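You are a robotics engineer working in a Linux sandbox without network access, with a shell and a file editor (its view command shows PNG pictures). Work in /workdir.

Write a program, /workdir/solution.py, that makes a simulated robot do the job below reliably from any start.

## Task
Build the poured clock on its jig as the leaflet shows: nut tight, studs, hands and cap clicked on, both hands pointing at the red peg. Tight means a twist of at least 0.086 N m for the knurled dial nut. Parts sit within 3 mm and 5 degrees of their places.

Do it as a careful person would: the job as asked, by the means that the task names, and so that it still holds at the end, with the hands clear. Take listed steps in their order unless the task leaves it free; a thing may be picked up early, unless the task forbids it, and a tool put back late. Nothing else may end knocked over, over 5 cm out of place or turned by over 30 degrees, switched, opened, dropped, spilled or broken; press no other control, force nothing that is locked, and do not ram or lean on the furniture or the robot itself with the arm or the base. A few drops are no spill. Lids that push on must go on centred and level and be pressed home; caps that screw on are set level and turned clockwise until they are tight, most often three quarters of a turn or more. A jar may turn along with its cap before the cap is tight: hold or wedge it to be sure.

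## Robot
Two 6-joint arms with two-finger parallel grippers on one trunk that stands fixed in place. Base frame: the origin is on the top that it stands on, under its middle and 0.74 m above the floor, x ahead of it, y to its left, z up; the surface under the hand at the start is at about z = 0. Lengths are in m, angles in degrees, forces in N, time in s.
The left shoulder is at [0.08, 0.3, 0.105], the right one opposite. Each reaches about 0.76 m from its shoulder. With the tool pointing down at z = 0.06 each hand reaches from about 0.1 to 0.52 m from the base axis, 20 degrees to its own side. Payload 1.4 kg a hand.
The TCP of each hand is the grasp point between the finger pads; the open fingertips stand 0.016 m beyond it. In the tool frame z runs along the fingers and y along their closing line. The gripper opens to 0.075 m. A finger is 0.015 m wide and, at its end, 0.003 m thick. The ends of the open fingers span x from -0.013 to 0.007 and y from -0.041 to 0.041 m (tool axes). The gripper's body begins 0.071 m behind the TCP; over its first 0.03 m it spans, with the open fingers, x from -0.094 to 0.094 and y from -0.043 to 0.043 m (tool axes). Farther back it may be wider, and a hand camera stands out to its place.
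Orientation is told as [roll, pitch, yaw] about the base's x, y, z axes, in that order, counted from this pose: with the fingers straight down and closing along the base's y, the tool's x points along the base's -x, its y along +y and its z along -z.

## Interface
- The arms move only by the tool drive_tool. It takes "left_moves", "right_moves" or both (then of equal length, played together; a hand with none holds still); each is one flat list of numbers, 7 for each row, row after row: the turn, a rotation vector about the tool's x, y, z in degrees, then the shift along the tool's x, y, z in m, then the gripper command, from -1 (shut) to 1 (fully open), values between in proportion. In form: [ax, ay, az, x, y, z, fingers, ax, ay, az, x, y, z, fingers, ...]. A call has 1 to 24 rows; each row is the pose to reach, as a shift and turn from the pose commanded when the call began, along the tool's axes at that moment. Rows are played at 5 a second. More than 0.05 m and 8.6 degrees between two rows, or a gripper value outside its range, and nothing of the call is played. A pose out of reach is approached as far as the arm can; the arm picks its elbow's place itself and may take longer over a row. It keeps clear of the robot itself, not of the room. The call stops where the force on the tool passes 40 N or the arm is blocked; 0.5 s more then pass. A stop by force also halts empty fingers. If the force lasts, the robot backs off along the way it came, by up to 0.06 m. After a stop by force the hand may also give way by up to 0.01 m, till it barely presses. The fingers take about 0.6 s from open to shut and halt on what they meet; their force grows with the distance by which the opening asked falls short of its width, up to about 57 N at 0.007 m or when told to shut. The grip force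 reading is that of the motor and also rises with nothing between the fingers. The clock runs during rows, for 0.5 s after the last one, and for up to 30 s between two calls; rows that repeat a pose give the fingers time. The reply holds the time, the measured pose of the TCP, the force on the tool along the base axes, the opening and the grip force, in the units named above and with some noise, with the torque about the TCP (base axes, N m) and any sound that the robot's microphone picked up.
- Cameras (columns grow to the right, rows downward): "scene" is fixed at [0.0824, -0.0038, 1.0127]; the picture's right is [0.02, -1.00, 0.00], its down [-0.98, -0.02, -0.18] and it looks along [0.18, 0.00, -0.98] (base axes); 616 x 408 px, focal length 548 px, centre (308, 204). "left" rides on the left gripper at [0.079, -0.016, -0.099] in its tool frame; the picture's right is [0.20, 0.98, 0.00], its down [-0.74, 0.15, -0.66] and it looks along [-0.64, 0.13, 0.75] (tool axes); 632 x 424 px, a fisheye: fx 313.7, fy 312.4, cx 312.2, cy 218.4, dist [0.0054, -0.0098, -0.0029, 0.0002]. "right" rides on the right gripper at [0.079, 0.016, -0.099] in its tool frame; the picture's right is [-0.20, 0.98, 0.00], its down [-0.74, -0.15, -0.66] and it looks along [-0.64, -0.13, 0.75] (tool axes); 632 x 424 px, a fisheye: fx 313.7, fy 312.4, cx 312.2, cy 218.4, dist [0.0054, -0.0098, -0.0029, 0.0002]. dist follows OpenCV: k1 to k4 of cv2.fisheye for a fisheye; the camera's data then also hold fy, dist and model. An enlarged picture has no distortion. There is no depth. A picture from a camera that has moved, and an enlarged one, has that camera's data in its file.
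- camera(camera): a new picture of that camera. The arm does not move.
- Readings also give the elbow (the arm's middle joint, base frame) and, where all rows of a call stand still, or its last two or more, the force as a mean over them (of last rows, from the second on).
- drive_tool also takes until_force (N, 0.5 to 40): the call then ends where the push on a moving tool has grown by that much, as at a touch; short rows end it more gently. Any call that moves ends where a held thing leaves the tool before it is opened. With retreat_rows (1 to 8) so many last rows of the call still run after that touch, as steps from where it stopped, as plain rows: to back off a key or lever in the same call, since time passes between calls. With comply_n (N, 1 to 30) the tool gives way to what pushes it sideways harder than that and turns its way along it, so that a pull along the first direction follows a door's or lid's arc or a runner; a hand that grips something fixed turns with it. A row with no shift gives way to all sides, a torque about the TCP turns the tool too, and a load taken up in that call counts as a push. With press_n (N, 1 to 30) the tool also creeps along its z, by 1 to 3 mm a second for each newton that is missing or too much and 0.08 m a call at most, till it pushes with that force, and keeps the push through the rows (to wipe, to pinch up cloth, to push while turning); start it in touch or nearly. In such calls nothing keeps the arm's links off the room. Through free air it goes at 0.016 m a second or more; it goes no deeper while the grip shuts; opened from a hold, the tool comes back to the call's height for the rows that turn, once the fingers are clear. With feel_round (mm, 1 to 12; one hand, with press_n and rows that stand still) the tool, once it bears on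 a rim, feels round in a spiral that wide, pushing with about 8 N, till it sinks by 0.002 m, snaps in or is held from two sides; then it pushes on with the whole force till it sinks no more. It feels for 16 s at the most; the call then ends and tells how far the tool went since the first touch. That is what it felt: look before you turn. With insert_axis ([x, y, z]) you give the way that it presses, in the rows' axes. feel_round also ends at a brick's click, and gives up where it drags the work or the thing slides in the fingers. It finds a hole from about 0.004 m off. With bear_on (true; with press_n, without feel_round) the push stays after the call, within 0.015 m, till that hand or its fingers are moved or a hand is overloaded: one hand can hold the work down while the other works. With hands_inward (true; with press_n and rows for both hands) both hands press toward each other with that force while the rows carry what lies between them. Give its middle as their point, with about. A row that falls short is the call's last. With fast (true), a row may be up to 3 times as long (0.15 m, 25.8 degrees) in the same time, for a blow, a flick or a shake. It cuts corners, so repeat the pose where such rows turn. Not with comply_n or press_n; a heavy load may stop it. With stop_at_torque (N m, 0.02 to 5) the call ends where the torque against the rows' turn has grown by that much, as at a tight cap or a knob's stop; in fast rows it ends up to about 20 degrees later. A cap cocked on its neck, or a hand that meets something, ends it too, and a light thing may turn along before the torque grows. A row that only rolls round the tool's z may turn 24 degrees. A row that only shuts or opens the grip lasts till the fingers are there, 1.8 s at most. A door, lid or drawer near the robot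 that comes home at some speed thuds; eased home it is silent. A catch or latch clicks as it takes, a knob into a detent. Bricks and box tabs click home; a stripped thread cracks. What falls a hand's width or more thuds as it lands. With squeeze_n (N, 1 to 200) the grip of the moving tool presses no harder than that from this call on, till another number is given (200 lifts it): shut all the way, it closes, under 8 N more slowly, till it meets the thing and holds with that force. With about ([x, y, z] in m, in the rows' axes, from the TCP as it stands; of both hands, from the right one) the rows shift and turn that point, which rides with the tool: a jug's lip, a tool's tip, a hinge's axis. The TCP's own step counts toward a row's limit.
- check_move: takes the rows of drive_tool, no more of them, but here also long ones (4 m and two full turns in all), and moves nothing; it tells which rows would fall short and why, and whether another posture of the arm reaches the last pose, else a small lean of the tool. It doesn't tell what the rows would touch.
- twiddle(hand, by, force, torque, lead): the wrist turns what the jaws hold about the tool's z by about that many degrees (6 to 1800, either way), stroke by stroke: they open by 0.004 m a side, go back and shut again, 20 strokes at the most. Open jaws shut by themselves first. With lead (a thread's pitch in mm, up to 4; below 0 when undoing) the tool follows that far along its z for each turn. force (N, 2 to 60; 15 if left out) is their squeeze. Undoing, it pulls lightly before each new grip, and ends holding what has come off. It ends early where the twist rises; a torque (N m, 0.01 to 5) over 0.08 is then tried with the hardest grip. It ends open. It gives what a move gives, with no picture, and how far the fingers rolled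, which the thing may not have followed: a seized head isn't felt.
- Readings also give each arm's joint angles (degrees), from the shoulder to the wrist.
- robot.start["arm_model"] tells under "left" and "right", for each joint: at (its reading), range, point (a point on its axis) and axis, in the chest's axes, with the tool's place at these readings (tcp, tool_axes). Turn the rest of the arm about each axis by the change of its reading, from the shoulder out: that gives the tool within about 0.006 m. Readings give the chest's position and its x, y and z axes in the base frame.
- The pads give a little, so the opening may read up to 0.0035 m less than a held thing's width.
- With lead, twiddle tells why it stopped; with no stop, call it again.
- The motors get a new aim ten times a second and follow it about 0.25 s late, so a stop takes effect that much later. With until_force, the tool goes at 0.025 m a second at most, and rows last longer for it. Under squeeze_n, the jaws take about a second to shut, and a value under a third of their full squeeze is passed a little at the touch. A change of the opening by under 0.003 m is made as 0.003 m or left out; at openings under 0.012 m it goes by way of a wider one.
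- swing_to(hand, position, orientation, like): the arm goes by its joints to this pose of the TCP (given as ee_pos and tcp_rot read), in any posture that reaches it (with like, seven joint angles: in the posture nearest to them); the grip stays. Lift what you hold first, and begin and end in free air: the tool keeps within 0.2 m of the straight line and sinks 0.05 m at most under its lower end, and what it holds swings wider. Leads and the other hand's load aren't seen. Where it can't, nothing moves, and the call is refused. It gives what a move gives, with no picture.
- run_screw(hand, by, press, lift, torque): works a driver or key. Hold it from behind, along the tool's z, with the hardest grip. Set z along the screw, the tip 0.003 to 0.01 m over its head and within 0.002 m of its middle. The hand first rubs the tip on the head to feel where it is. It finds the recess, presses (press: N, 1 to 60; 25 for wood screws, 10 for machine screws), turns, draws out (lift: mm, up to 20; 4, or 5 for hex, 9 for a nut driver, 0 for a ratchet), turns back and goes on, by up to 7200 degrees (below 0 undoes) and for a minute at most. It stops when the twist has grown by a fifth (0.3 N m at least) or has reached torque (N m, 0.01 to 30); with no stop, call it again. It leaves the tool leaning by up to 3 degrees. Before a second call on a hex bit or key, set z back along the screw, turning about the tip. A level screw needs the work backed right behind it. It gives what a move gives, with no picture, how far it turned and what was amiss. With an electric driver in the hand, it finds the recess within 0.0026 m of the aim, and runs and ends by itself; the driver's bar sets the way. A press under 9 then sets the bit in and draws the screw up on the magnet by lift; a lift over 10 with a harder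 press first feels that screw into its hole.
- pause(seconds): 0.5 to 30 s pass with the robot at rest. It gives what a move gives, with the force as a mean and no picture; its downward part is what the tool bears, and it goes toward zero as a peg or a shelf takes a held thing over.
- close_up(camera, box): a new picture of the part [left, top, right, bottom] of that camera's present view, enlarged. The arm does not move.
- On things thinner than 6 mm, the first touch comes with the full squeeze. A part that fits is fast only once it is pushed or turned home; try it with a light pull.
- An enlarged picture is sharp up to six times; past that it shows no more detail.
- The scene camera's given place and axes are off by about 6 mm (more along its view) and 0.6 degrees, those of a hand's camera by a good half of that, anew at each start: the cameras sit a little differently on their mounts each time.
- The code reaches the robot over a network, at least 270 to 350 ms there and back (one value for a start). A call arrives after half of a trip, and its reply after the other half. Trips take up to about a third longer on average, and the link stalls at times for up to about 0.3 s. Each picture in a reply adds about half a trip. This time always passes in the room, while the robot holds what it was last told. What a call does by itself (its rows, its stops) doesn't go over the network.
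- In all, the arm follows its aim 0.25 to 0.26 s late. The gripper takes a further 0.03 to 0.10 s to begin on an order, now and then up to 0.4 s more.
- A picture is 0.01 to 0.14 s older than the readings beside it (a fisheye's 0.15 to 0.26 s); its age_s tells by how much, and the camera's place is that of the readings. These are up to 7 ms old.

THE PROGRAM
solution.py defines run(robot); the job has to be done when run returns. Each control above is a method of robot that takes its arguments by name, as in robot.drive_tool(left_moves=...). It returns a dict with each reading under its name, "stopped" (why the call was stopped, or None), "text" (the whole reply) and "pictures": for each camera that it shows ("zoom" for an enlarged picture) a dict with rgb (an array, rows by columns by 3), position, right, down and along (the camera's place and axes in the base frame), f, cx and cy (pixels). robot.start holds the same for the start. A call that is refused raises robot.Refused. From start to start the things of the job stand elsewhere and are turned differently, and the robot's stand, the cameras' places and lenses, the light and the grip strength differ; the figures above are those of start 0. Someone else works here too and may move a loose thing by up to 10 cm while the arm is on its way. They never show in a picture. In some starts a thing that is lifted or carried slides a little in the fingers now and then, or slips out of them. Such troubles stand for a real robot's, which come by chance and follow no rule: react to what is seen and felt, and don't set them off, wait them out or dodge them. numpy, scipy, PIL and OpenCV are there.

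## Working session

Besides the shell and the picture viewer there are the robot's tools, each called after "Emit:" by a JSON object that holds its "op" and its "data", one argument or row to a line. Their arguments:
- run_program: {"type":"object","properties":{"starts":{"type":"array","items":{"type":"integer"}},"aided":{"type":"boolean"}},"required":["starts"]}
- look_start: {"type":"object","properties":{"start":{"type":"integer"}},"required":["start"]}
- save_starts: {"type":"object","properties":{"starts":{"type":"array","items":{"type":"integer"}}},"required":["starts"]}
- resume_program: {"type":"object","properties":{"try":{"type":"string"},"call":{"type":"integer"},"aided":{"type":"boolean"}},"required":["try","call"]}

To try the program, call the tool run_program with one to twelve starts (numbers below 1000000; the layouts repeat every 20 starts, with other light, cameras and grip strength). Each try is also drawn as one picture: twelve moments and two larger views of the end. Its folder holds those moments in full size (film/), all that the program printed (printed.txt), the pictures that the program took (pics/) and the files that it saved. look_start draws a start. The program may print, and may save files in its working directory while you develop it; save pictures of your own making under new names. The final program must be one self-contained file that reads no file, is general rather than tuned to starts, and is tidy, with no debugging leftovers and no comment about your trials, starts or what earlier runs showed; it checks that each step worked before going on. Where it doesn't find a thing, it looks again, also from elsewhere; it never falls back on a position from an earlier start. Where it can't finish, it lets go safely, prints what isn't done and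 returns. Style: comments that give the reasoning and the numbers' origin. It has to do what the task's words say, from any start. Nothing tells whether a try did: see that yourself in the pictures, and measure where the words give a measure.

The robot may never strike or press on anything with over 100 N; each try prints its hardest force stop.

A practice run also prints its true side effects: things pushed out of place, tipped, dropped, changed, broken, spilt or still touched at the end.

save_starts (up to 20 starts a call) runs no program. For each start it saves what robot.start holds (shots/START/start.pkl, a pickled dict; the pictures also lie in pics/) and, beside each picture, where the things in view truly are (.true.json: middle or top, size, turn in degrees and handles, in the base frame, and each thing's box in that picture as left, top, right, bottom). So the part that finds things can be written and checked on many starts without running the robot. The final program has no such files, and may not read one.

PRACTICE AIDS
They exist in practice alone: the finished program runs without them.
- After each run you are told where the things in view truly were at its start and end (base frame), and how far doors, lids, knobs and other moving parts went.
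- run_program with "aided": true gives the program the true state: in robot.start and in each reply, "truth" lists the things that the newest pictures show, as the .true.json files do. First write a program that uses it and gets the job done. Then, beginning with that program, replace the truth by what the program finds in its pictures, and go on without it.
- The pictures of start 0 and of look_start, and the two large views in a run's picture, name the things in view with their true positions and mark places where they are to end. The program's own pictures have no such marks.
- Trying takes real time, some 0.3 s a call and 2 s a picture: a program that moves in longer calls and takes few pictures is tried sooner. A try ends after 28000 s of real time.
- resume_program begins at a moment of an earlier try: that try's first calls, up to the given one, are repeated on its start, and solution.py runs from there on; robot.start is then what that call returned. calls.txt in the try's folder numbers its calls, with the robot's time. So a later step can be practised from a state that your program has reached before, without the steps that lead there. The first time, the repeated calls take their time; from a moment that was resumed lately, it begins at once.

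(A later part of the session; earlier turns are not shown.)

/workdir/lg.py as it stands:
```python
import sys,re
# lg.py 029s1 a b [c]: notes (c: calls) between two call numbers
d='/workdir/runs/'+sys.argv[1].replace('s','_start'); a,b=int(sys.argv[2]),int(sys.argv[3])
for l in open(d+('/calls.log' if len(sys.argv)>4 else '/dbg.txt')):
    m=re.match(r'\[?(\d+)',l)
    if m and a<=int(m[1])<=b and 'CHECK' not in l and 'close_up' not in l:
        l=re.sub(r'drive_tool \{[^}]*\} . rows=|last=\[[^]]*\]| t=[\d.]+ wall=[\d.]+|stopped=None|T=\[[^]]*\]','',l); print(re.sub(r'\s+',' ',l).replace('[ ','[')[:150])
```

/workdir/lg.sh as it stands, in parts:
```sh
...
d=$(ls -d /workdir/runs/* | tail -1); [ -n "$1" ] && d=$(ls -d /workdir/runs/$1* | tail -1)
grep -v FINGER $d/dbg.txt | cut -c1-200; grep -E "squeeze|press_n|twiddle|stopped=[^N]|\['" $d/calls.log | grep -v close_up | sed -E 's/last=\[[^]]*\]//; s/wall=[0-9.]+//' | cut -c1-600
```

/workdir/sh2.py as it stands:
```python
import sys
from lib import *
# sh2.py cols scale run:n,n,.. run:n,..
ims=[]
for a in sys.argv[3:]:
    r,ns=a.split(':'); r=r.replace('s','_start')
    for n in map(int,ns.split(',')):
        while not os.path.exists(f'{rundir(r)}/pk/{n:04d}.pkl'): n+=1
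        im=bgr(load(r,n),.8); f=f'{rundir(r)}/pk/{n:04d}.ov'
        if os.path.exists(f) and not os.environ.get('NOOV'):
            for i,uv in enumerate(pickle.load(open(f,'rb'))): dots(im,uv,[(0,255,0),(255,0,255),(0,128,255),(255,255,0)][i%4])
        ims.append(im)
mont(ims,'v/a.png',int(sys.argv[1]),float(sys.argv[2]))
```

Emit:
{"op": "run_program", "data": {
  "starts": [1,4,13,16,10,14]
}}

```text
start 1: the program ran to its end; ended at 1706 s after 783 calls; force stops 0; side effects: none; picture: runs/035_start1/film.png
truly, at the start (base frame, m): clock jig middle [0.312, -0.053, 0.023], turned -90.0 degrees; clock movement middle [0.323, -0.222, 0.036], turned -113.0 degrees; rubber washer middle [0.307, -0.303, 0.018], turned -90.0 degrees; poured clock face middle [0.328, 0.25, 0.034], turned -108.0 degrees; knurled dial nut middle [0.249, -0.406, 0.013], turned 7.0 degrees; hour stud middle [0.247, -0.208, 0.02], turned -90.0 degrees; hour stud middle [0.247, -0.25, 0.02], turned -90.0 degrees; hour stud middle [0.152, -0.271, 0.007], turned 89.0 degrees; hour stud middle [0.27, -0.341, 0.016], turned 59.0 degrees; short hour hand middle [0.391, -0.303, 0.02], turned -90.0 degrees; long minute hand middle [0.377, -0.358, 0.02], turned -90.0 degrees; centre cap middle [0.27, -0.443, 0.005], turned -121.0 degrees; clock parts board middle [0.327, -0.303, 0.011], turned -90.0 degrees; clock face board middle [0.328, 0.25, 0.016], turned -108.0 degrees; purple t-shirt middle [0.568, 0.347, 0.035], its own corners (two of the hem, then the upper outer ends) [[0.649, 0.342, 0.002], [0.573, 0.324, 0.001], [0.552, 0.445, 0.001], [0.629, 0.274, 0.003]], the middle of its top edge [0.476, 0.4, 0.002], 17% lying open; pair of blue shorts middle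 [0.583, -0.484, 0.034], its own corners (two of the hem, then the upper outer ends) [[0.629, -0.494, 0.001], [0.62, -0.365, 0.001], [0.516, -0.366, 0.006], [0.49, -0.514, 0.002]], the middle of its top edge [0.563, -0.408, 0.001], 18% lying open
truly, at the end (base frame, m): clock jig middle [0.312, -0.053, 0.023], turned -90.0 degrees; clock movement middle [0.312, -0.053, 0.045], turned -1.0 degrees; poured clock face middle [0.312, -0.052, 0.04], turned -91.0 degrees; knurled dial nut middle [0.312, -0.053, 0.047], turned 93.0 degrees; hour stud middle [0.252, -0.051, 0.046], turned -77.0 degrees; hour stud middle [0.372, -0.054, 0.046], turned -58.0 degrees; hour stud middle [0.31, -0.112, 0.046], turned 166.0 degrees; hour stud middle [0.313, 0.008, 0.046], turned 103.0 degrees; short hour hand middle [0.331, -0.053, 0.056], turned -92.0 degrees; long minute hand middle [0.342, -0.053, 0.064], turned -91.0 degrees; centre cap middle [0.312, -0.053, 0.073], turned 12.0 degrees; clock parts board middle [0.327, -0.303, 0.011], turned -90.0 degrees; clock face board middle [0.328, 0.25, 0.016], turned -108.0 degrees; purple t-shirt middle [0.568, 0.347, 0.035], its own corners (two of the hem, then the upper outer ends) [[0.649, 0.342, 0.002], [0.573, 0.324, 0.001], [0.552, 0.445, 0.001], [0.629, 0.274, 0.003]], the middle of its top edge [0.476, 0.4, 0.002], 17% lying open; pair of blue shorts middle [0.583, -0.484, 0.034], its own corners (two of the hem, then the upper outer ends) [[0.629, -0.494, 0.001], [0.62, -0.365, 0.001], [0.516, -0.366, 0.006], [0.49, -0.514, 0.002]], the middle of its top edge [0.563, -0.408, 0.001], 18% lying open
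The clock is built.

start 4: the program ran to its end; ended at 2423 s after 993 calls; force stops 0; side effects: none; picture: runs/035_start4/film.png
truly, at the start (base frame, m): clock jig middle [0.262, 0.097, 0.023], turned -90.0 degrees; clock movement middle [0.336, -0.074, 0.036], turned -82.0 degrees; rubber washer middle [0.257, -0.153, 0.018], turned -90.0 degrees; poured clock face middle [0.261, 0.364, 0.034], turned -113.0 degrees; knurled dial nut middle [0.202, -0.238, 0.013], turned -90.0 degrees; hour stud middle [0.119, -0.049, 0.007], turned -98.0 degrees; hour stud middle [0.221, -0.111, 0.016], turned -95.0 degrees; hour stud middle [0.197, -0.142, 0.02], turned -90.0 degrees; hour stud middle [0.205, -0.216, 0.016], turned -2.0 degrees; short hour hand middle [0.341, -0.153, 0.02], turned -90.0 degrees; long minute hand middle [0.327, -0.208, 0.02], turned -90.0 degrees; centre cap middle [0.266, -0.316, 0.005], turned -65.0 degrees; pair of blue shorts middle [0.533, -0.334, 0.034], its own corners (two of the hem, then the upper outer ends) [[0.579, -0.344, 0.001], [0.57, -0.215, 0.001], [0.466, -0.216, 0.006], [0.44, -0.364, 0.002]], the middle of its top edge [0.513, -0.258, 0.001], 18% lying open; clock face board middle [0.261, 0.364, 0.016], turned -113.0 degrees; clock leaflet middle [0.529, 0.126, 0.133], turned -93.0 degrees; clock parts board middle [0.277, -0.153, 0.011], turned -90.0 degrees
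truly, at the end (base frame, m): clock jig middle [0.262, 0.097, 0.023], turned -90.0 degrees; poured clock face middle [0.262, 0.097, 0.04], turned -91.0 degrees; knurled dial nut middle [0.262, 0.097, 0.047], turned -111.0 degrees; hour stud middle [0.261, 0.037, 0.046], turned 145.0 degrees; hour stud middle [0.262, 0.157, 0.046], turned 10.0 degrees; hour stud middle [0.322, 0.097, 0.046], turned -89.0 degrees; hour stud middle [0.202, 0.098, 0.046], turned -167.0 degrees; short hour hand middle [0.282, 0.097, 0.056], turned -89.0 degrees; long minute hand middle [0.293, 0.097, 0.064], turned -90.0 degrees; centre cap middle [0.262, 0.097, 0.073], turned -6.0 degrees; clock face board middle [0.261, 0.364, 0.016], turned -113.0 degrees; clock parts board middle [0.277, -0.153, 0.011], turned -90.0 degrees; purple t-shirt middle [0.518, 0.497, 0.035], its own corners (two of the hem, then the upper outer ends) [[0.599, 0.492, 0.002], [0.523, 0.474, 0.001], [0.502, 0.595, 0.001], [0.579, 0.424, 0.003]], the middle of its top edge [0.426, 0.55, 0.002], 17% lying open; pair of blue shorts middle [0.533, -0.334, 0.034], its own corners (two of the hem, then the upper outer ends) [[0.579, -0.344, 0.001], [0.57, -0.215, 0.001], [0.466, -0.216, 0.006], [0.44, -0.364, 0.002]], the middle of its top edge [0.513, -0.258, 0.001], 18% lying open; clock leaflet middle [0.529, 0.126, 0.133], turned -93.0 degrees
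The clock is built.

start 13: the program ran to its end; ended at 1596 s after 657 calls; force stops 0; side effects: none; picture: runs/035_start13/film.png
truly, at the start (base frame, m): clock jig middle [0.334, 0.001, 0.023], turned -96.0 degrees; clock movement middle [0.314, -0.172, 0.036], turned 166.0 degrees; rubber washer middle [0.306, -0.249, 0.018], turned -85.0 degrees; poured clock face middle [0.312, 0.281, 0.034], turned -53.0 degrees; knurled dial nut middle [0.274, -0.365, 0.013], turned -132.0 degrees; hour stud middle [0.278, -0.159, 0.016], turned 175.0 degrees; hour stud middle [0.241, -0.202, 0.02], turned -85.0 degrees; hour stud middle [0.27, -0.25, 0.016], turned 153.0 degrees; hour stud middle [0.229, -0.302, 0.016], turned -150.0 degrees; short hour hand middle [0.39, -0.242, 0.02], turned -85.0 degrees; long minute hand middle [0.381, -0.298, 0.02], turned -85.0 degrees; centre cap middle [0.331, -0.356, 0.014], turned 7.0 degrees; clock face board middle [0.312, 0.281, 0.016], turned -53.0 degrees; clock parts board middle [0.326, -0.248, 0.011], turned -85.0 degrees; purple t-shirt middle [0.568, 0.397, 0.035], its own corners (two of the hem, then the upper outer ends) [[0.649, 0.392, 0.002], [0.573, 0.374, 0.001], [0.552, 0.495, 0.001], [0.629, 0.324, 0.003]], the middle of its top edge [0.476, 0.45, 0.002], 17% lying open; pair of blue shorts middle [0.583, -0.434, 0.034], its own corners (two of the hem, then the upper outer ends) [[0.629, -0.444, 0.001], [0.62, -0.315, 0.001], [0.516, -0.316, 0.006], [0.49, -0.464, 0.002]], the middle of its top edge [0.563, -0.358, 0.001], 18% lying open
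truly, at the end (base frame, m): clock jig middle [0.334, 0.001, 0.023], turned -96.0 degrees; clock movement middle [0.334, 0.001, 0.045], turned -95.0 degrees; poured clock face middle [0.334, 0.001, 0.04], turned -95.0 degrees; knurled dial nut middle [0.334, 0.001, 0.047], turned -95.0 degrees; hour stud middle [0.329, -0.059, 0.046], turned 11.0 degrees; hour stud middle [0.34, 0.061, 0.046], turned -66.0 degrees; hour stud middle [0.394, -0.005, 0.046], turned -179.0 degrees; hour stud middle [0.275, 0.007, 0.046], turned -137.0 degrees; short hour hand middle [0.352, -0.004, 0.056], turned -105.0 degrees; long minute hand middle [0.381, -0.298, 0.02], turned -85.0 degrees; centre cap middle [0.331, -0.355, 0.014], turned 7.0 degrees; clock face board middle [0.312, 0.281, 0.016], turned -53.0 degrees; clock parts board middle [0.326, -0.247, 0.011], turned -85.0 degrees; purple t-shirt middle [0.568, 0.397, 0.035], its own corners (two of the hem, then the upper outer ends) [[0.649, 0.392, 0.002], [0.573, 0.374, 0.001], [0.552, 0.495, 0.001], [0.629, 0.324, 0.003]], the middle of its top edge [0.476, 0.45, 0.002], 17% lying open; pair of blue shorts middle [0.583, -0.434, 0.034], its own corners (two of the hem, then the upper outer ends) [[0.629, -0.444, 0.001], [0.62, -0.315, 0.001], [0.516, -0.316, 0.006], [0.49, -0.464, 0.002]], the middle of its top edge [0.563, -0.358, 0.001], 18% lying open
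Stopped, as the hour hand does not stay on its seat as it should. Not done: hour hand clicked on, pointing at the peg; minute hand clicked on, pointing at the peg; cap clicked on, with both hands still at the peg.

start 16: the program ran to its end; ended at 2450 s after 962 calls; force stops 0; side effects: none; picture: runs/035_start16/film.png
truly, at the start (base frame, m): clock jig middle [0.262, 0.047, 0.023], turned -90.0 degrees; clock movement middle [0.328, -0.11, 0.036], turned 161.0 degrees; rubber washer middle [0.264, -0.204, 0.018], turned -92.0 degrees; poured clock face middle [0.235, 0.306, 0.034], turned -97.0 degrees; knurled dial nut middle [0.205, -0.287, 0.013], turned -92.0 degrees; hour stud middle [0.248, -0.111, 0.016], turned 135.0 degrees; hour stud middle [0.232, -0.151, 0.016], turned 82.0 degrees; hour stud middle [0.204, -0.191, 0.02], turned -92.0 degrees; hour stud middle [0.196, -0.263, 0.016], turned 179.0 degrees; short hour hand middle [0.348, -0.208, 0.02], turned -92.0 degrees; long minute hand middle [0.332, -0.262, 0.02], turned -92.0 degrees; centre cap middle [0.267, -0.278, 0.014], turned 25.0 degrees; pair of blue shorts middle [0.533, -0.384, 0.034], its own corners (two of the hem, then the upper outer ends) [[0.579, -0.394, 0.001], [0.57, -0.265, 0.001], [0.466, -0.266, 0.006], [0.44, -0.414, 0.002]], the middle of its top edge [0.513, -0.308, 0.001], 18% lying open; clock parts board middle [0.284, -0.205, 0.011], turned -92.0 degrees; clock face board middle [0.235, 0.306, 0.016], turned -97.0 degrees; purple t-shirt middle [0.518, 0.447, 0.035], its own corners (two of the hem, then the upper outer ends) [[0.599, 0.442, 0.002], [0.523, 0.424, 0.001], [0.502, 0.545, 0.001], [0.579, 0.374, 0.003]], the middle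 of its top edge [0.426, 0.5, 0.002], 17% lying open
truly, at the end (base frame, m): clock jig middle [0.262, 0.047, 0.023], turned -90.0 degrees; clock movement middle [0.262, 0.047, 0.045], turned 179.0 degrees; poured clock face middle [0.262, 0.047, 0.04], turned -90.0 degrees; knurled dial nut middle [0.262, 0.047, 0.047], turned -23.0 degrees; hour stud middle [0.202, 0.047, 0.046], turned 102.0 degrees; hour stud middle [0.235, -0.134, 0.016], turned 116.0 degrees; hour stud middle [0.322, 0.047, 0.046], turned -66.0 degrees; hour stud middle [0.263, 0.107, 0.046], turned -46.0 degrees; short hour hand middle [0.348, -0.208, 0.02], turned -92.0 degrees; long minute hand middle [0.332, -0.262, 0.02], turned -92.0 degrees; centre cap middle [0.267, -0.277, 0.014], turned 25.0 degrees; clock face board middle [0.235, 0.306, 0.016], turned -97.0 degrees; clock parts board middle [0.284, -0.205, 0.011], turned -92.0 degrees; purple t-shirt middle [0.518, 0.447, 0.035], its own corners (two of the hem, then the upper outer ends) [[0.599, 0.442, 0.002], [0.523, 0.424, 0.001], [0.502, 0.545, 0.001], [0.579, 0.374, 0.003]], the middle of its top edge [0.426, 0.5, 0.002], 17% lying open; pair of blue shorts middle [0.533, -0.384, 0.034], its own corners (two of the hem, then the upper outer ends) [[0.579, -0.394, 0.001], [0.57, -0.265, 0.001], [0.466, -0.266, 0.006], [0.44, -0.414, 0.002]], the middle of its top edge [0.513, -0.308, 0.001], 18% lying open
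Stopped, as the stud is nowhere to be seen. Not done: stud 4 clicked in; hour hand clicked on, pointing at the peg; minute hand clicked on, pointing at the peg; cap clicked on, with both hands still at the peg.

start 10: the program ran to its end; ended at 2239 s after 867 calls; force stops 0; side effects: none; picture: runs/035_start10/film.png
truly, at the start (base frame, m): clock jig middle [0.289, 0.0, 0.023], turned -171.0 degrees; clock movement middle [0.342, -0.167, 0.036], turned -76.0 degrees; rubber washer middle [0.306, -0.264, 0.018], turned -94.0 degrees; poured clock face middle [0.314, 0.256, 0.034], turned -107.0 degrees; knurled dial nut middle [0.26, -0.346, 0.013], turned -130.0 degrees; hour stud middle [0.253, -0.165, 0.02], turned -94.0 degrees; hour stud middle [0.175, -0.192, 0.007], turned 97.0 degrees; hour stud middle [0.247, -0.249, 0.02], turned -94.0 degrees; hour stud middle [0.244, -0.291, 0.02], turned -94.0 degrees; short hour hand middle [0.391, -0.27, 0.02], turned -94.0 degrees; long minute hand middle [0.373, -0.324, 0.02], turned -94.0 degrees; centre cap middle [0.333, -0.392, 0.014], turned 82.0 degrees; clock face board middle [0.314, 0.256, 0.016], turned -107.0 degrees; clock parts board middle [0.326, -0.265, 0.011], turned -94.0 degrees; purple t-shirt middle [0.568, 0.397, 0.035], its own corners (two of the hem, then the upper outer ends) [[0.649, 0.392, 0.002], [0.573, 0.374, 0.001], [0.552, 0.495, 0.001], [0.629, 0.324, 0.003]], the middle of its top edge [0.476, 0.45, 0.002], 17% lying open; pair of blue shorts middle [0.583, -0.434, 0.034], its own corners (two of the hem, then the upper outer ends) [[0.629, -0.444, 0.001], [0.62, -0.315, 0.001], [0.516, -0.316, 0.006], [0.49, -0.464, 0.002]], the middle of its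 top edge [0.563, -0.358, 0.001], 18% lying open
truly, at the end (base frame, m): clock jig middle [0.289, 0.0, 0.023], turned -171.0 degrees; clock movement middle [0.289, 0.001, 0.045], turned -81.0 degrees; poured clock face middle [0.289, 0.001, 0.04], turned -170.0 degrees; knurled dial nut middle [0.289, 0.001, 0.047], turned -134.0 degrees; hour stud middle [0.279, 0.06, 0.046], turned -62.0 degrees; hour stud middle [0.245, -0.291, 0.022], turned 32.0 degrees; hour stud middle [0.3, -0.058, 0.046], turned -46.0 degrees; short hour hand middle [0.39, -0.27, 0.02], turned -94.0 degrees; long minute hand middle [0.373, -0.324, 0.02], turned -94.0 degrees; centre cap middle [0.333, -0.392, 0.014], turned 82.0 degrees; clock parts board middle [0.326, -0.265, 0.011], turned -94.0 degrees; clock face board middle [0.314, 0.256, 0.016], turned -107.0 degrees; purple t-shirt middle [0.568, 0.397, 0.035], its own corners (two of the hem, then the upper outer ends) [[0.649, 0.392, 0.002], [0.573, 0.374, 0.001], [0.552, 0.495, 0.001], [0.629, 0.324, 0.003]], the middle of its top edge [0.476, 0.45, 0.002], 17% lying open; pair of blue shorts middle [0.583, -0.434, 0.034], its own corners (two of the hem, then the upper outer ends) [[0.629, -0.444, 0.001], [0.62, -0.315, 0.001], [0.516, -0.316, 0.006], [0.49, -0.464, 0.002]], the middle of its top edge [0.563, -0.358, 0.001], 18% lying open
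Stopped, as the stud is nowhere to be seen. Not done: stud 4 clicked in; hour hand clicked on, pointing at the peg; minute hand clicked on, pointing at the peg; cap clicked on, with both hands still at the peg.

start 14: the program ran to its end; ended at 1834 s after 785 calls; force stops 0; side effects: none; picture: runs/035_start14/film.png
truly, at the start (base frame, m): clock jig middle [0.273, -0.048, 0.023], turned 115.0 degrees; clock movement middle [0.26, -0.22, 0.036], turned 76.0 degrees; rubber washer middle [0.257, -0.303, 0.018], turned -90.0 degrees; poured clock face middle [0.276, 0.209, 0.034], turned -99.0 degrees; knurled dial nut middle [0.202, -0.388, 0.013], turned -90.0 degrees; hour stud middle [0.197, -0.208, 0.02], turned -90.0 degrees; hour stud middle [0.197, -0.25, 0.02], turned -90.0 degrees; hour stud middle [0.197, -0.292, 0.02], turned -90.0 degrees; hour stud middle [0.227, -0.342, 0.016], turned -38.0 degrees; short hour hand middle [0.341, -0.303, 0.02], turned -90.0 degrees; long minute hand middle [0.327, -0.358, 0.02], turned -90.0 degrees; centre cap middle [0.285, -0.419, 0.014], turned 88.0 degrees; purple t-shirt middle [0.518, 0.347, 0.035], its own corners (two of the hem, then the upper outer ends) [[0.599, 0.342, 0.002], [0.523, 0.324, 0.001], [0.502, 0.445, 0.001], [0.579, 0.274, 0.003]], the middle of its top edge [0.426, 0.4, 0.002], 17% lying open; clock parts board middle [0.277, -0.303, 0.011], turned -90.0 degrees; clock face board middle [0.276, 0.209, 0.016], turned -99.0 degrees; pair of blue shorts middle [0.533, -0.484, 0.034], its own corners (two of the hem, then the upper outer ends) [[0.579, -0.494, 0.001], [0.57, -0.365, 0.001], [0.466, -0.366, 0.006], [0.44, -0.514, 0.002]], the middle of its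 top edge [0.513, -0.408, 0.001], 18% lying open
truly, at the end (base frame, m): clock jig middle [0.273, -0.048, 0.023], turned 115.0 degrees; clock movement middle [0.274, -0.048, 0.045], turned -155.0 degrees; poured clock face middle [0.274, -0.047, 0.04], turned 116.0 degrees; knurled dial nut middle [0.274, -0.048, 0.047], turned -25.0 degrees; hour stud middle [0.248, 0.007, 0.046], turned -47.0 degrees; hour stud middle [0.3, -0.101, 0.046], turned -58.0 degrees; hour stud middle [0.22, -0.073, 0.046], turned -25.0 degrees; hour stud middle [0.328, -0.021, 0.046], turned 49.0 degrees; short hour hand middle [0.256, -0.056, 0.056], turned 115.0 degrees; long minute hand middle [0.246, -0.061, 0.064], turned 116.0 degrees; centre cap middle [0.274, -0.048, 0.073], turned 158.0 degrees; clock parts board middle [0.277, -0.303, 0.011], turned -90.0 degrees; clock face board middle [0.276, 0.209, 0.016], turned -99.0 degrees; purple t-shirt middle [0.518, 0.347, 0.035], its own corners (two of the hem, then the upper outer ends) [[0.599, 0.342, 0.002], [0.523, 0.324, 0.001], [0.502, 0.445, 0.001], [0.579, 0.274, 0.003]], the middle of its top edge [0.426, 0.4, 0.002], 17% lying open; pair of blue shorts middle [0.533, -0.484, 0.034], its own corners (two of the hem, then the upper outer ends) [[0.579, -0.494, 0.001], [0.57, -0.365, 0.001], [0.466, -0.366, 0.006], [0.44, -0.514, 0.002]], the middle of its top edge [0.513, -0.408, 0.001], 18% lying open
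The clock is built.
```

```bash
cd /workdir && N=26 python3 sm.py -6 | cut -c1-150 | grep -v "^   "
```

```text
035_start1 DONE [783]
 [97] movement 0: spot movement 0.50 [311.4 -52.2 18. ] 0.00 [ 0.1 0.7 -0. ]
 [118] washer 1: line up 0.39 [309.5 -52.5 34. ] [ -2.8 -0.3 -44. ] [0.2 0. 0. ]
 [366] stud 8: circled nudge [-0.7 -2.2 2.3] [0. 1.3 9.4]
 [408] stud 10: circled nudge [-0. -0.9 2.7] [-2.2 -2.9 7.5]
 [411] stud 10: circled circle 1.00 [-0.1 -0.5 2.8] [-2.4 -1. 8.2]
 [721] minute_hand : hand off by 3.49 0
 [739] minute_hand : LOST the minute hand does not stay on its seat as it should
 [765] cap 18: spot cap 0.37 [ 268.2 -441.5 0. ] 0.00 [-0.2 1.6 0. ]
035_start10 NOT DONE [867]
 [174] start_nut 3: posture nut 0.11 0.12 [ 246.7 -339.5 19.8] 90.00 [-11.7 6.8 10.8] [-27. -28.1]
 [180] start_nut 3: posture nut 0.23 0.29 [ 375.3 -274.8 9. ] 0.00 [-0.7 -6.3 0. ] [ 8. -2.9]
 [187] start_nut 3: posture nut 0.19 0.16 [ 338.7 -320.8 19.8] 90.00 [-8.5 3.8 10.8] [-10.4 -12.3]
 [340] tighten_nut : stroke 66.17 1114.33 stopped in row 12 (right hand): the torque grew by the amount asked; the commanded pose is now the measured 
 [442] stud 8: posture stud 0.98 0.39 [ 244. -290.6 17.5] 0.00 [0.5 0.5 0. ] [157.9 96.1]
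 [520] stud 12: posture stud 0.39 0.16 [224.6 -13.8 52.9] 180.00 [-5.5 -5.1 5.3] [40. 7.8]
 [540] stud 12: plan stud inf
 [602] stud 12: posture stud 0.33 0.22 [ 241.5 -289.4 24.5] 90.00 [ 0.3 -1.7 6.4] [40.7 37.5]
 [608] stud 12: posture stud 0.49 0.42 [276.2 60.1 52.9] 180.00 [-2. 2.2 5.3] [134.3 113.5]
 [616] stud 12: posture stud 0.54 0.32 [298.3 -58.6 52.9] 180.00 [-1.3 2.4 5.3] [119.4 77.8]
 [694] stud 12: posture stud 0.32 0.21 [ 240.7 -288.4 24.5] 90.00 [-3.3 3.6 7. ] [35.2 30.3]
 [700] stud 12: posture stud 0.39 0.16 [225.2 -14.2 52.9] 180.00 [-5. -6.5 5.3] [41.4 10.5]
 [711] stud 12: posture stud 0.26 0.14 [253.3 383.1 7. ] 90.00 [4.4 9. 2.4] [ 1.7 -4.9]
 [789] stud 12: posture stud 0.43 0.23 [ 246.4 -291.3 24.5] 90.00 [2.4 1. 7. ] [48. 32.5]
 [795] stud 12: posture stud 0.38 0.16 [224.7 -13.6 52.9] 180.00 [-6.1 -3.2 5.3] [37.3 6. ]
 [865] stud 12: FAILED ench, "stud", seat, Thing(face.kind, seat, shape=HOLE), [7.5], [1], press)
035_start13 NOT DONE [657]
 [115] washer 1: hold washer 0.05 [-0.1 -0.3 0. ] [ 0.8 -0.1 -0. ]
 [155] face 2: hold face 0.35 [-0.4 0.2 -0.2] [-1.6 0.6 -1.4]
 [386] stud 10: miss [-1.7 -0.2 -0.6]
 [428] stud 12: spot stud 0.50 [ 275.4 -160.9 18.9] 180.00 [-2.2 0.1 0. ]
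 [466] stud 12: spot stud 0.45 [ 220.4 -100. 7. ] 90.00 [ 1.3 -2.6 0. ]
 [530] hour_hand 14: spot hour hand 0.50 [ 373.1 -243. 16. ] 0.00 [0.7 0.3 0. ]
 [553] hour_hand 14: spot hour hand 0.41 [337.2 0.4 52. ] 0.00 [1.1 0.3 0. ]
 [557] hour_hand 14: hand off by -9.64 0
 [570] hour_hand 14: LOST the hour hand does not stay on its seat as it should
 [574] hour_hand 14: hand off by -9.57 0
 [587] hour_hand 14: LOST the hour hand does not stay on its seat as it should
 [591] hour_hand 14: hand off by -9.44 0
 [604] hour_hand 14: LOST the hour hand does not stay on its seat as it should
 [608] hour_hand 14: hand off by -9.29 0
 [621] hour_hand 14: LOST the hour hand does not stay on its seat as it should
 [624] hour_hand 14: hand off by -9.36 0
 [637] hour_hand 14: LOST the hour hand does not stay on its seat as it should
 [641] hour_hand 14: hand off by -9.44 0
 [654] hour_hand 14: LOST the hour hand does not stay on its seat as it should
 [654] hour_hand 14: FAILED Traceback (most recent call last):
035_start14 DONE [785]
 [88] movement 0: hold movement 0.11 [-0. 0. -0.1] [-0.3 -0.5 0.8]
 [149] face 2: spot face 0.51 [280.8 210.6 31. ] 0.00 [ 3. 1.1 -0. ]
 [415] stud 10: miss [ 0.5 -0.3 -1.7]
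 [434] stud 10: pressed 13.50 [-2.3 -1.2 22.6] [-0.3 -0.1 -1.4] 0
 [449] stud 10: pressed 14.75 [-1.3 -1.1 23.3] [-1. 0.4 -1.6] 0
 [462] stud 10: pressed 12.25 [ 0. -0.1 21.3] [ 0.1 -0.4 -1.4] 0
 [463] stud 10: LOST the stud does not go onto its seat
 [662] cap 18: posture cap 0.17 0.05 [ 283.5 -421.8 15.1] 90.00 [-2.5 -2.8 6.1] [-26. -34.8]
 [668] cap 18: posture cap 0.28 0.35 [ 397.3 -260.2 -0. ] 0.00 [ 5. 4.2 -0. ] [36. -7.9]
035_start16 NOT DONE [962]
 [111] washer 1: spot washer 0.46 [ 265.4 -203.2 16. ] 0.00 [ 1.1 1.3 -0. ]
 [304] stud 6: posture stud 0.95 0.39 [ 203.8 -190.2 17.5] 0.00 [-0.1 0.2 0. ] [153.1 56.5]
 [360] stud 8: LOST the stud is not in the fingers
 [434] stud 8: posture stud 0.30 0.32 [ 235.1 -134.1 16. ] 90.00 [2.4 3.2 2.4] [35.7 4.7]
 [520] stud 8: hold stud 0.16 [0.1 0. 0. ] [-0. 0.1 0. ]
 [583] stud 10: posture stud 0.74 0.39 [ 254.1 -131.1 16. ] 90.00 [ 1.1 0.1 -1.6] [145.6 84.7]
 [605] stud 10: miss [ 2. -1.4 1. ]
 [607] stud 10: spot stud 0.49 [ 251.1 -130. 16. ] 90.00 [-3.1 1.2 0. ]
 [670] stud 12: posture stud 0.41 0.13 [257.9 -17.5 52.9] 180.00 [-3.5 -5. 5.3] [39.2 2.8]
 [678] stud 12: posture stud 0.21 0.19 [348.9 397.4 7. ] 90.00 [6.3 3.1 2.4] [ 0. -15.]
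 [753] stud 12: posture stud 0.32 0.37 [ 234.4 -129.6 16. ] 90.00 [0.7 2.8 2.4] [43.5 28.3]
 [759] stud 12: posture stud 0.42 0.19 [257. -17.3 52.9] 180.00 [-4.8 -5. 5.3] [54.9 6.3]
 [775] stud 12: posture stud 0.18 0.17 [151.8 423.7 7. ] 90.00 [1.5 7. 2.4] [ -9.2 -27.7]
 [781] stud 12: posture stud 0.21 0.19 [348.9 395.5 7. ] 90.00 [6.2 1.7 2.4] [-0.5 -1.6]
 [856] stud 12: posture stud 0.33 0.39 [ 234.2 -129.4 16. ] 90.00 [0.8 3.2 2.4] [49.6 31.9]
 [862] stud 12: posture stud 0.39 0.20 [257.9 -17.6 52.9] 180.00 [-2.9 -6.3 5.3] [52. 2.9]
 [870] stud 12: posture stud 0.21 0.18 [323.1 193.4 7. ] 90.00 [ 4.3 -0.1 2.4] [ -1.4 -10.5]
 [876] stud 12: posture stud 0.20 0.21 [348.4 397.9 7. ] 90.00 [5.4 3.9 2.4] [ 1.8 -3.7]
 [890] stud 12: posture stud 0.20 0.14 [144.9 420.6 7. ] 90.00 [-5.3 3.6 2.4] [-11.4 -11.6]
 [960] stud 12: FAILED ench, "stud", seat, Thing(face.kind, seat, shape=HOLE), [7.5], [1], press)
035_start4 DONE [993]
 [92] movement 0: circled nudge [-1.9 0.2 2.5] [-0.2 -2.1 6.2]
 [356] stud 8: LOST the stud is not in the fingers
 [446] stud 8: spot stud 0.65 [260.1 -28.2 18.9] 180.00 [4. 2.1 0. ]
 [466] stud 8: plan stud inf
 [497] stud 8: plan stud inf
 [518] stud 8: posture stud 0.79 0.62 [282.2 -67.5 16. ] 90.00 [-0.3 0.4 0. ] [180.8 147. ]
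 [599] stud 10: posture stud 0.44 0.20 [256.7 33.7 52.9] 180.00 [-3.9 -4. 5.3] [65.5 6.6]
 [688] stud 12: posture stud 0.53 0.39 [261.7 159. 52.9] 180.00 [ 3.6 -0.1 5.3] [122.9 88.7]
 [705] stud 12: plan stud inf
 [757] stud 12: LOST the stud is not in the fingers
 [904] hour_hand 14: hand off by 2.31 0
 [957] cap 18: posture cap 0.93 0.89 [ 265.9 -315.3 0. ] 0.00 [0.7 1.1 0. ] [212.1 170.7]
```

```bash
cd /workdir && python3 lg.py 035s10 540 604 | grep -v seen | cut -c1-140 | head -30; python3 sh2.py 4 0.5 035s10:597,602,784,789 035s16:430,434,748,753
```

```text
[540] plan stud inf 
[542] plan stud 1.17 (179,-192,20 y0 l-16) 26.00 (313,-159,29 y30 l-16) 
[546] spot stud 0.80 [177.7 -191.4 7. ] 90.00 [-0.3 0.1 0. ] 
[548] miss [0.4 0. -0.6] 
[549] width 12.60 
[553] set down [-0.8 -0.6 0. ] [-2. -0.5 -1. ] 
[563] posture stud 0.82 0.66 [311.4 -158.6 16. ] 90.00 [-0. 0.4 -0.6] [193.4 151.2] 
[577] plan stud 6.03 (300,-165,25 y31 l48) 26.00 (248,-296,35 y-45 l-32) 
[580] spot stud 0.75 [311.1 -160. 16. ] 90.00 [-0.3 -1.4 0. ] 
[582] miss [-0.3 -0.4 0.4] 
[583] width 12.60 
[584] spot stud 0.88 [314.3 -158.9 16. ] 90.00 [3.4 0.9 0. ] 
[586] hold stud 0.80 [0. -0.4 0. ] [0. 0.7 0.6] 
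[590] set down [-0.9 2. 1.8] [-2.7 1.4 -0.2] 
[602] posture stud 0.33 0.22 [241.5 -289.4 24.5] 90.00 [0.3 -1.7 6.4] [40.7 37.5] 
```

View /workdir/v/a.png

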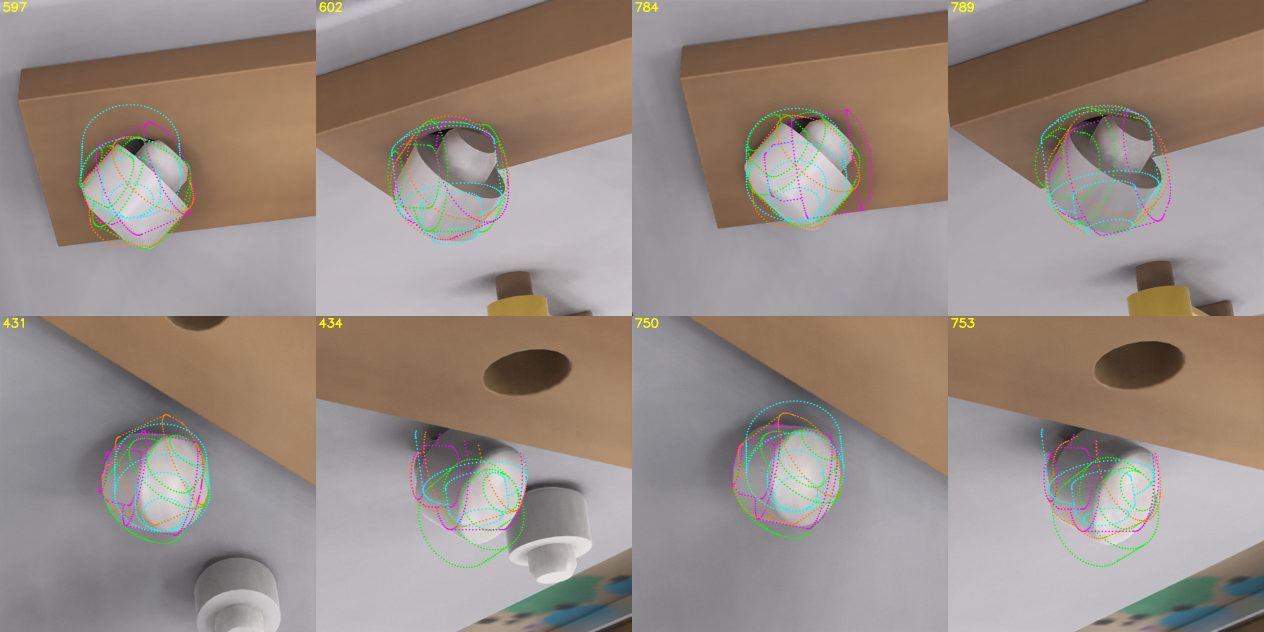

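```bash
cd /workdir && python3 lg.py 035s13 520 572 | grep -v seen | cut -c1-130 | head -34; python3 sh2.py 4 0.5 035s13:530,532,535,537,544,553,567,574
```

```text
[523] plan hour hand 0.54 (370,-243,36 y20 l16) 27.00 (334,-0,72 y9 l16) 
[526] spot hour hand 0.89 [372.1 -242.6 16. ] 0.00 [-0.1 -0.2 0. ] 
[528] miss [-0.1 0. -0. ] 
[529] width 13.00 
[530] spot hour hand 0.50 [373.1 -243. 16. ] 0.00 [0.7 0.3 0. ] 
[532] hold hour hand 0.63 [-0.2 -0.1 0. ] [-1.1 -0.9 -0.1] 
[535] hold hour hand 0.92 [-0.2 -0.1 -0.1] [0. 0.7 0. ] 
[535] line up 0.76 [336.4 0.6 52. ] [-0.7 0.3 -25.4] [0. -0.7 0.1] 
[537] sink 10.50 [0.2 -1.3 -0.2] [-1.8 -2.8 -0.9] 
[538] hold hour hand 0.58 [-0. -0.1 0.1] [-0.1 -0.3 -0.6] 
[538] line up 0.62 [336. 0.1 52. ] [-0.4 0.8 -10.4] [0.2 0.2 0.7] 
[540] sink 1.00 [-0.5 -0.8 4.9] [-2.7 -4. 9.1] 
[543] circled feel_round 1.00 [0.8 -0. 0.2] [-0.7 -0.3 0.7] 
[549] pressed 8.50 [1.1 0.9 12.9] [0.4 -0.2 -1.6] 1 
[553] spot hour hand 0.41 [337.2 0.4 52. ] 0.00 [1.1 0.3 0. ] 
[557] dial face 0.90 [337.1 0.2 38. ] -6.34 
[557] dial hour hand 0.84 [336.8 -0.5 52. ] -15.98 
[557] hand off by -9.64 0 
[559] plan hour hand 0.30 (335,-2,72 y29 l16) 27.00 (335,-2,72 y39 l16) 
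[562] spot hour hand 0.81 [336.3 0.9 52. ] 0.00 [-0.5 1.4 0. ] 
[564] miss [-1. 0.1 -0.1] 
[565] width 13.90 
[566] spot hour hand 0.71 [336.2 1.5 52. ] 0.00 [0.2 -0.1 0. ] 
[567] pressed 1.00 [-0.3 0.6 0.2] [-0.5 -0.6 1.4] 1 
[570] LOST the hour hand does not stay on its seat as it should 
```

View /workdir/v/a.png

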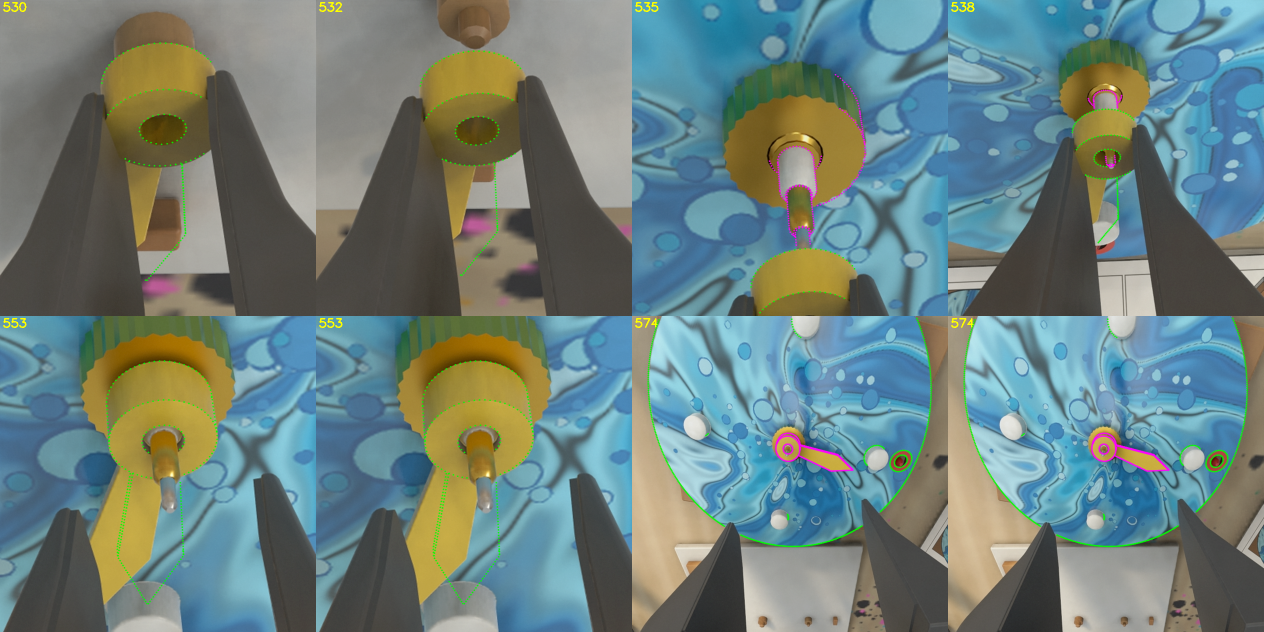

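```bash
cd /workdir && grep -E "^(565|567|568|569|570) " runs/035_start13/calls.log | sed -E 's/drive_tool//; s/wall=[0-9.]+//' | cut -c1-230; echo; grep -E "^(729|73[0-9]) " runs/035_start1/calls.log | sed -E 's/drive_tool//; s/wall=[0-9.]+//' | cut -c1-230; python3 lg.py 035s14 405 500 | grep -v seen | cut -c1-130 | head -44
```

```text
565  {'squeeze_n': 45} r rows=7 last=[ 0.  0.  0.  0.  0.  0. -1.] -> p=[333.3   0.1  71.5] z=[ 13.6   7.4 -55.2] F=[-3.2 -3.6  0.1] T=[ 0. -0.  0.] w=13.9 gf=49.5 t=1383.8  stopped=None 
567  {} r rows=15 last=[-2.5  0.3 -9.3 -0.4  0.3 -3.  -1. ] -> p=[333.   -1.   72.9] z=[ 11.9   9.  -55.3] F=[-0.3  0.6  0.2] T=[-0.   0.  -0.1] w=13.7 gf=50.2 t=1388.3  stopped=None 
568  {} r rows=1 last=[ 0.2  0.6  0.9  1.1 -0.1  0.8 -1. ] -> p=[333.   -1.1  72.7] z=[ 12.    8.9 -55.3] F=[-0.4  0.1 -0.1] T=[ 0.  -0.1 -0.1] w=13.7 gf=50.2 t=1389.3  stopped=None 
569  {} r rows=4 last=[ 0.   0.   0.   0.   0.   0.  -0.4] -> p=[333.2  -1.3  72.7] z=[ 11.9   9.  -55.3] F=[-0.1 -0.3  1.1] T=[-0. -0. -0.] w=23.8 gf=0.1 t=1391.1  stopped=None 
570  {} r rows=4 last=[  0.1   0.    0.2  -5.7  -1.  -21.   -0.4] -> p=[333.3  -1.2  91.9] z=[ 11.9   8.9 -55.3] F=[ 0.1  0.4 -1.8] T=[ 0.  0. -0.] w=23.8 gf=0.1 t=1392.8  stopped=None 

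729  {'squeeze_n': 45} r rows=7 last=[ 0.  0.  0.  0.  0.  0. -1.] -> p=[309.7 -52.8  78.9] z=[ 10.6  11.5 -55.1] F=[2.  1.7 2.6] T=[-0.1  0.   0. ] w=13.9 gf=42.2 t=1604.6  stopped=None 
730 close_up {'camera': 'right', 'box': [240, 147, 342, 249]} t=None  stopped=None 
731  {} r rows=15 last=[ 1.   0.2  3.4 -0.5  0.1 -2.6 -1. ] -> p=[309.5 -53.8  80.2] z=[ 11.1  10.8 -55.2] F=[2.5 2.5 1.7] T=[-0.1  0.  -0. ] w=13.9 gf=42.1 t=1609.2  stopped=None ['heard: pop']
732  {} r rows=1 last=[ 0.  -0.  -0.   1.  -0.   3.4 -1. ] -> p=[309.4 -53.8  79.7] z=[ 11.1  10.8 -55.2] F=[2.4 2.7 6.5] T=[-0.1  0.   0. ] w=13.9 gf=42.2 t=1610.2  stopped=None 
733  {} r rows=1 last=[-0.  -0.   0.   0.4 -0.   1.2 -1. ] -> p=[309.4 -53.6  79.3] z=[ 11.1  10.9 -55.1] F=[1.5 2.4 8.5] T=[-0.1  0.1 -0. ] w=13.9 gf=42.6 t=1611.3  stopped=None 
734  {} r rows=1 last=[ 0.   0.   0.   0.4 -0.   1.2 -1. ] -> p=[309.3 -53.5  78.9] z=[ 11.3  11.1 -55.1] F=[ 1.4  1.7 10.7] T=[-0.1  0.1  0. ] w=13.9 gf=43.0 t=1612.4  stopped=None 
735  {} r rows=1 last=[-0.   0.   0.   0.4 -0.   1.2 -1. ] -> p=[309.1 -53.3  79. ] z=[ 11.3  11.1 -55.1] F=[ 1.6  0.4 10.8] T=[-0.1  0.1  0. ] w=13.9 gf=42.6 t=1613.5  stopped=None 
736  {} r rows=1 last=[-0.  -0.   0.   0.4 -0.   1.2 -1. ] -> p=[309.3 -53.3  77.9] z=[ 11.3  11.  -55.1] F=[-0.7  0.9 12.5] T=[-0.1  0.1  0. ] w=13.9 gf=42.4 t=1614.5  stopped=None ['heard: snap']
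737  {} r rows=1 last=[-0.  -0.2 -0.  -0.9 -0.2 -5.  -1. ] -> p=[309.8 -53.5  78.6] z=[ 11.3  10.9 -55.1] F=[-4.  -4.  -1.5] T=[ 0. -0.  0.] w=13.9 gf=42.8 t=1615.6  stopped=None 
738  {} r rows=4 last=[ 0.   0.   0.   0.   0.   0.  -0.4] -> p=[309.8 -53.6  78.8] z=[ 11.3  11.  -55.1] F=[ 0.  -0.1 -1. ] T=[ 0. -0. -0.] w=22.9 gf=0.1 t=1617.8  stopped=None 
739  {} r rows=4 last=[  0.   -0.   -0.   -6.8  -0.5 -21.9  -0.4] -> p=[309.3 -55.   99.1] z=[ 11.3  10.9 -55.1] F=[-0.8 -0.1 -2.5] T=[ 0.1  0.  -0. ] w=22.9 gf=0.1 t=1619.5  stopped=None 
[410] plan stud 0.19 (227,-340,32 y-29 l16) 26.00 (326,-24,62 y45 l16) 
[413] spot stud 0.82 [228.8 -341.6 13.6] 0.00 [0.1 -0.4 0. ] 
[415] miss [0.5 -0.3 -1.7] 
[416] width 12.50 
[417] spot stud 0.79 [229. -342. 13.6] 0.00 [0.2 -0.3 -0. ] 
[419] hold stud 0.69 [-0.1 -0.1 -0. ] [-0.6 -0.9 -0. ] 
[422] hold stud 0.74 [-0.1 -0.1 0. ] [-0.1 0. -0. ] 
[422] line up 0.86 [329.3 -21.1 43. ] [0.4 1.5 -10.7] [-0.1 0.1 -0.3] 
[424] sink 1.00 [0.2 -0.7 0.6] [2.4 3.1 2.1] 
[434] pressed 13.50 [-2.3 -1.2 22.6] [-0.3 -0.1 -1.4] 0 
[436] hold stud 0.72 [-0. -0. -0.] [0.2 0.3 -0. ] 
[436] line up 0.84 [329.1 -21.1 43. ] [-0.1 -0.7 -8.1] [-0.1 -0.3 -0.1] 
[438] sink 1.00 [0.1 -0.7 0.3] [0.5 1.2 0.8] 
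[449] pressed 14.75 [-1.3 -1.1 23.3] [-1. 0.4 -1.6] 0 
[451] hold stud 0.74 [0. -0.1 0. ] [0.1 -0.1 -0. ] 
[451] line up 0.83 [329.2 -21.1 43. ] [-0.1 -0.5 -7.5] [-0.2 0.1 -0.1] 
[453] sink 1.00 [0.2 -0.7 0.5] [-0.2 -0.3 0.5] 
[462] pressed 12.25 [0. -0.1 21.3] [0.1 -0.4 -1.4] 0 
[463] LOST the stud does not go onto its seat 
[477] set down [0.8 -0.3 -0.8] [0.9 0.7 -0.9] 
[491] posture stud 0.95 0.45 [198.8 -251.2 17.5] 0.00 [-0.6 0. -1.1] [164.5 77.6] 
```

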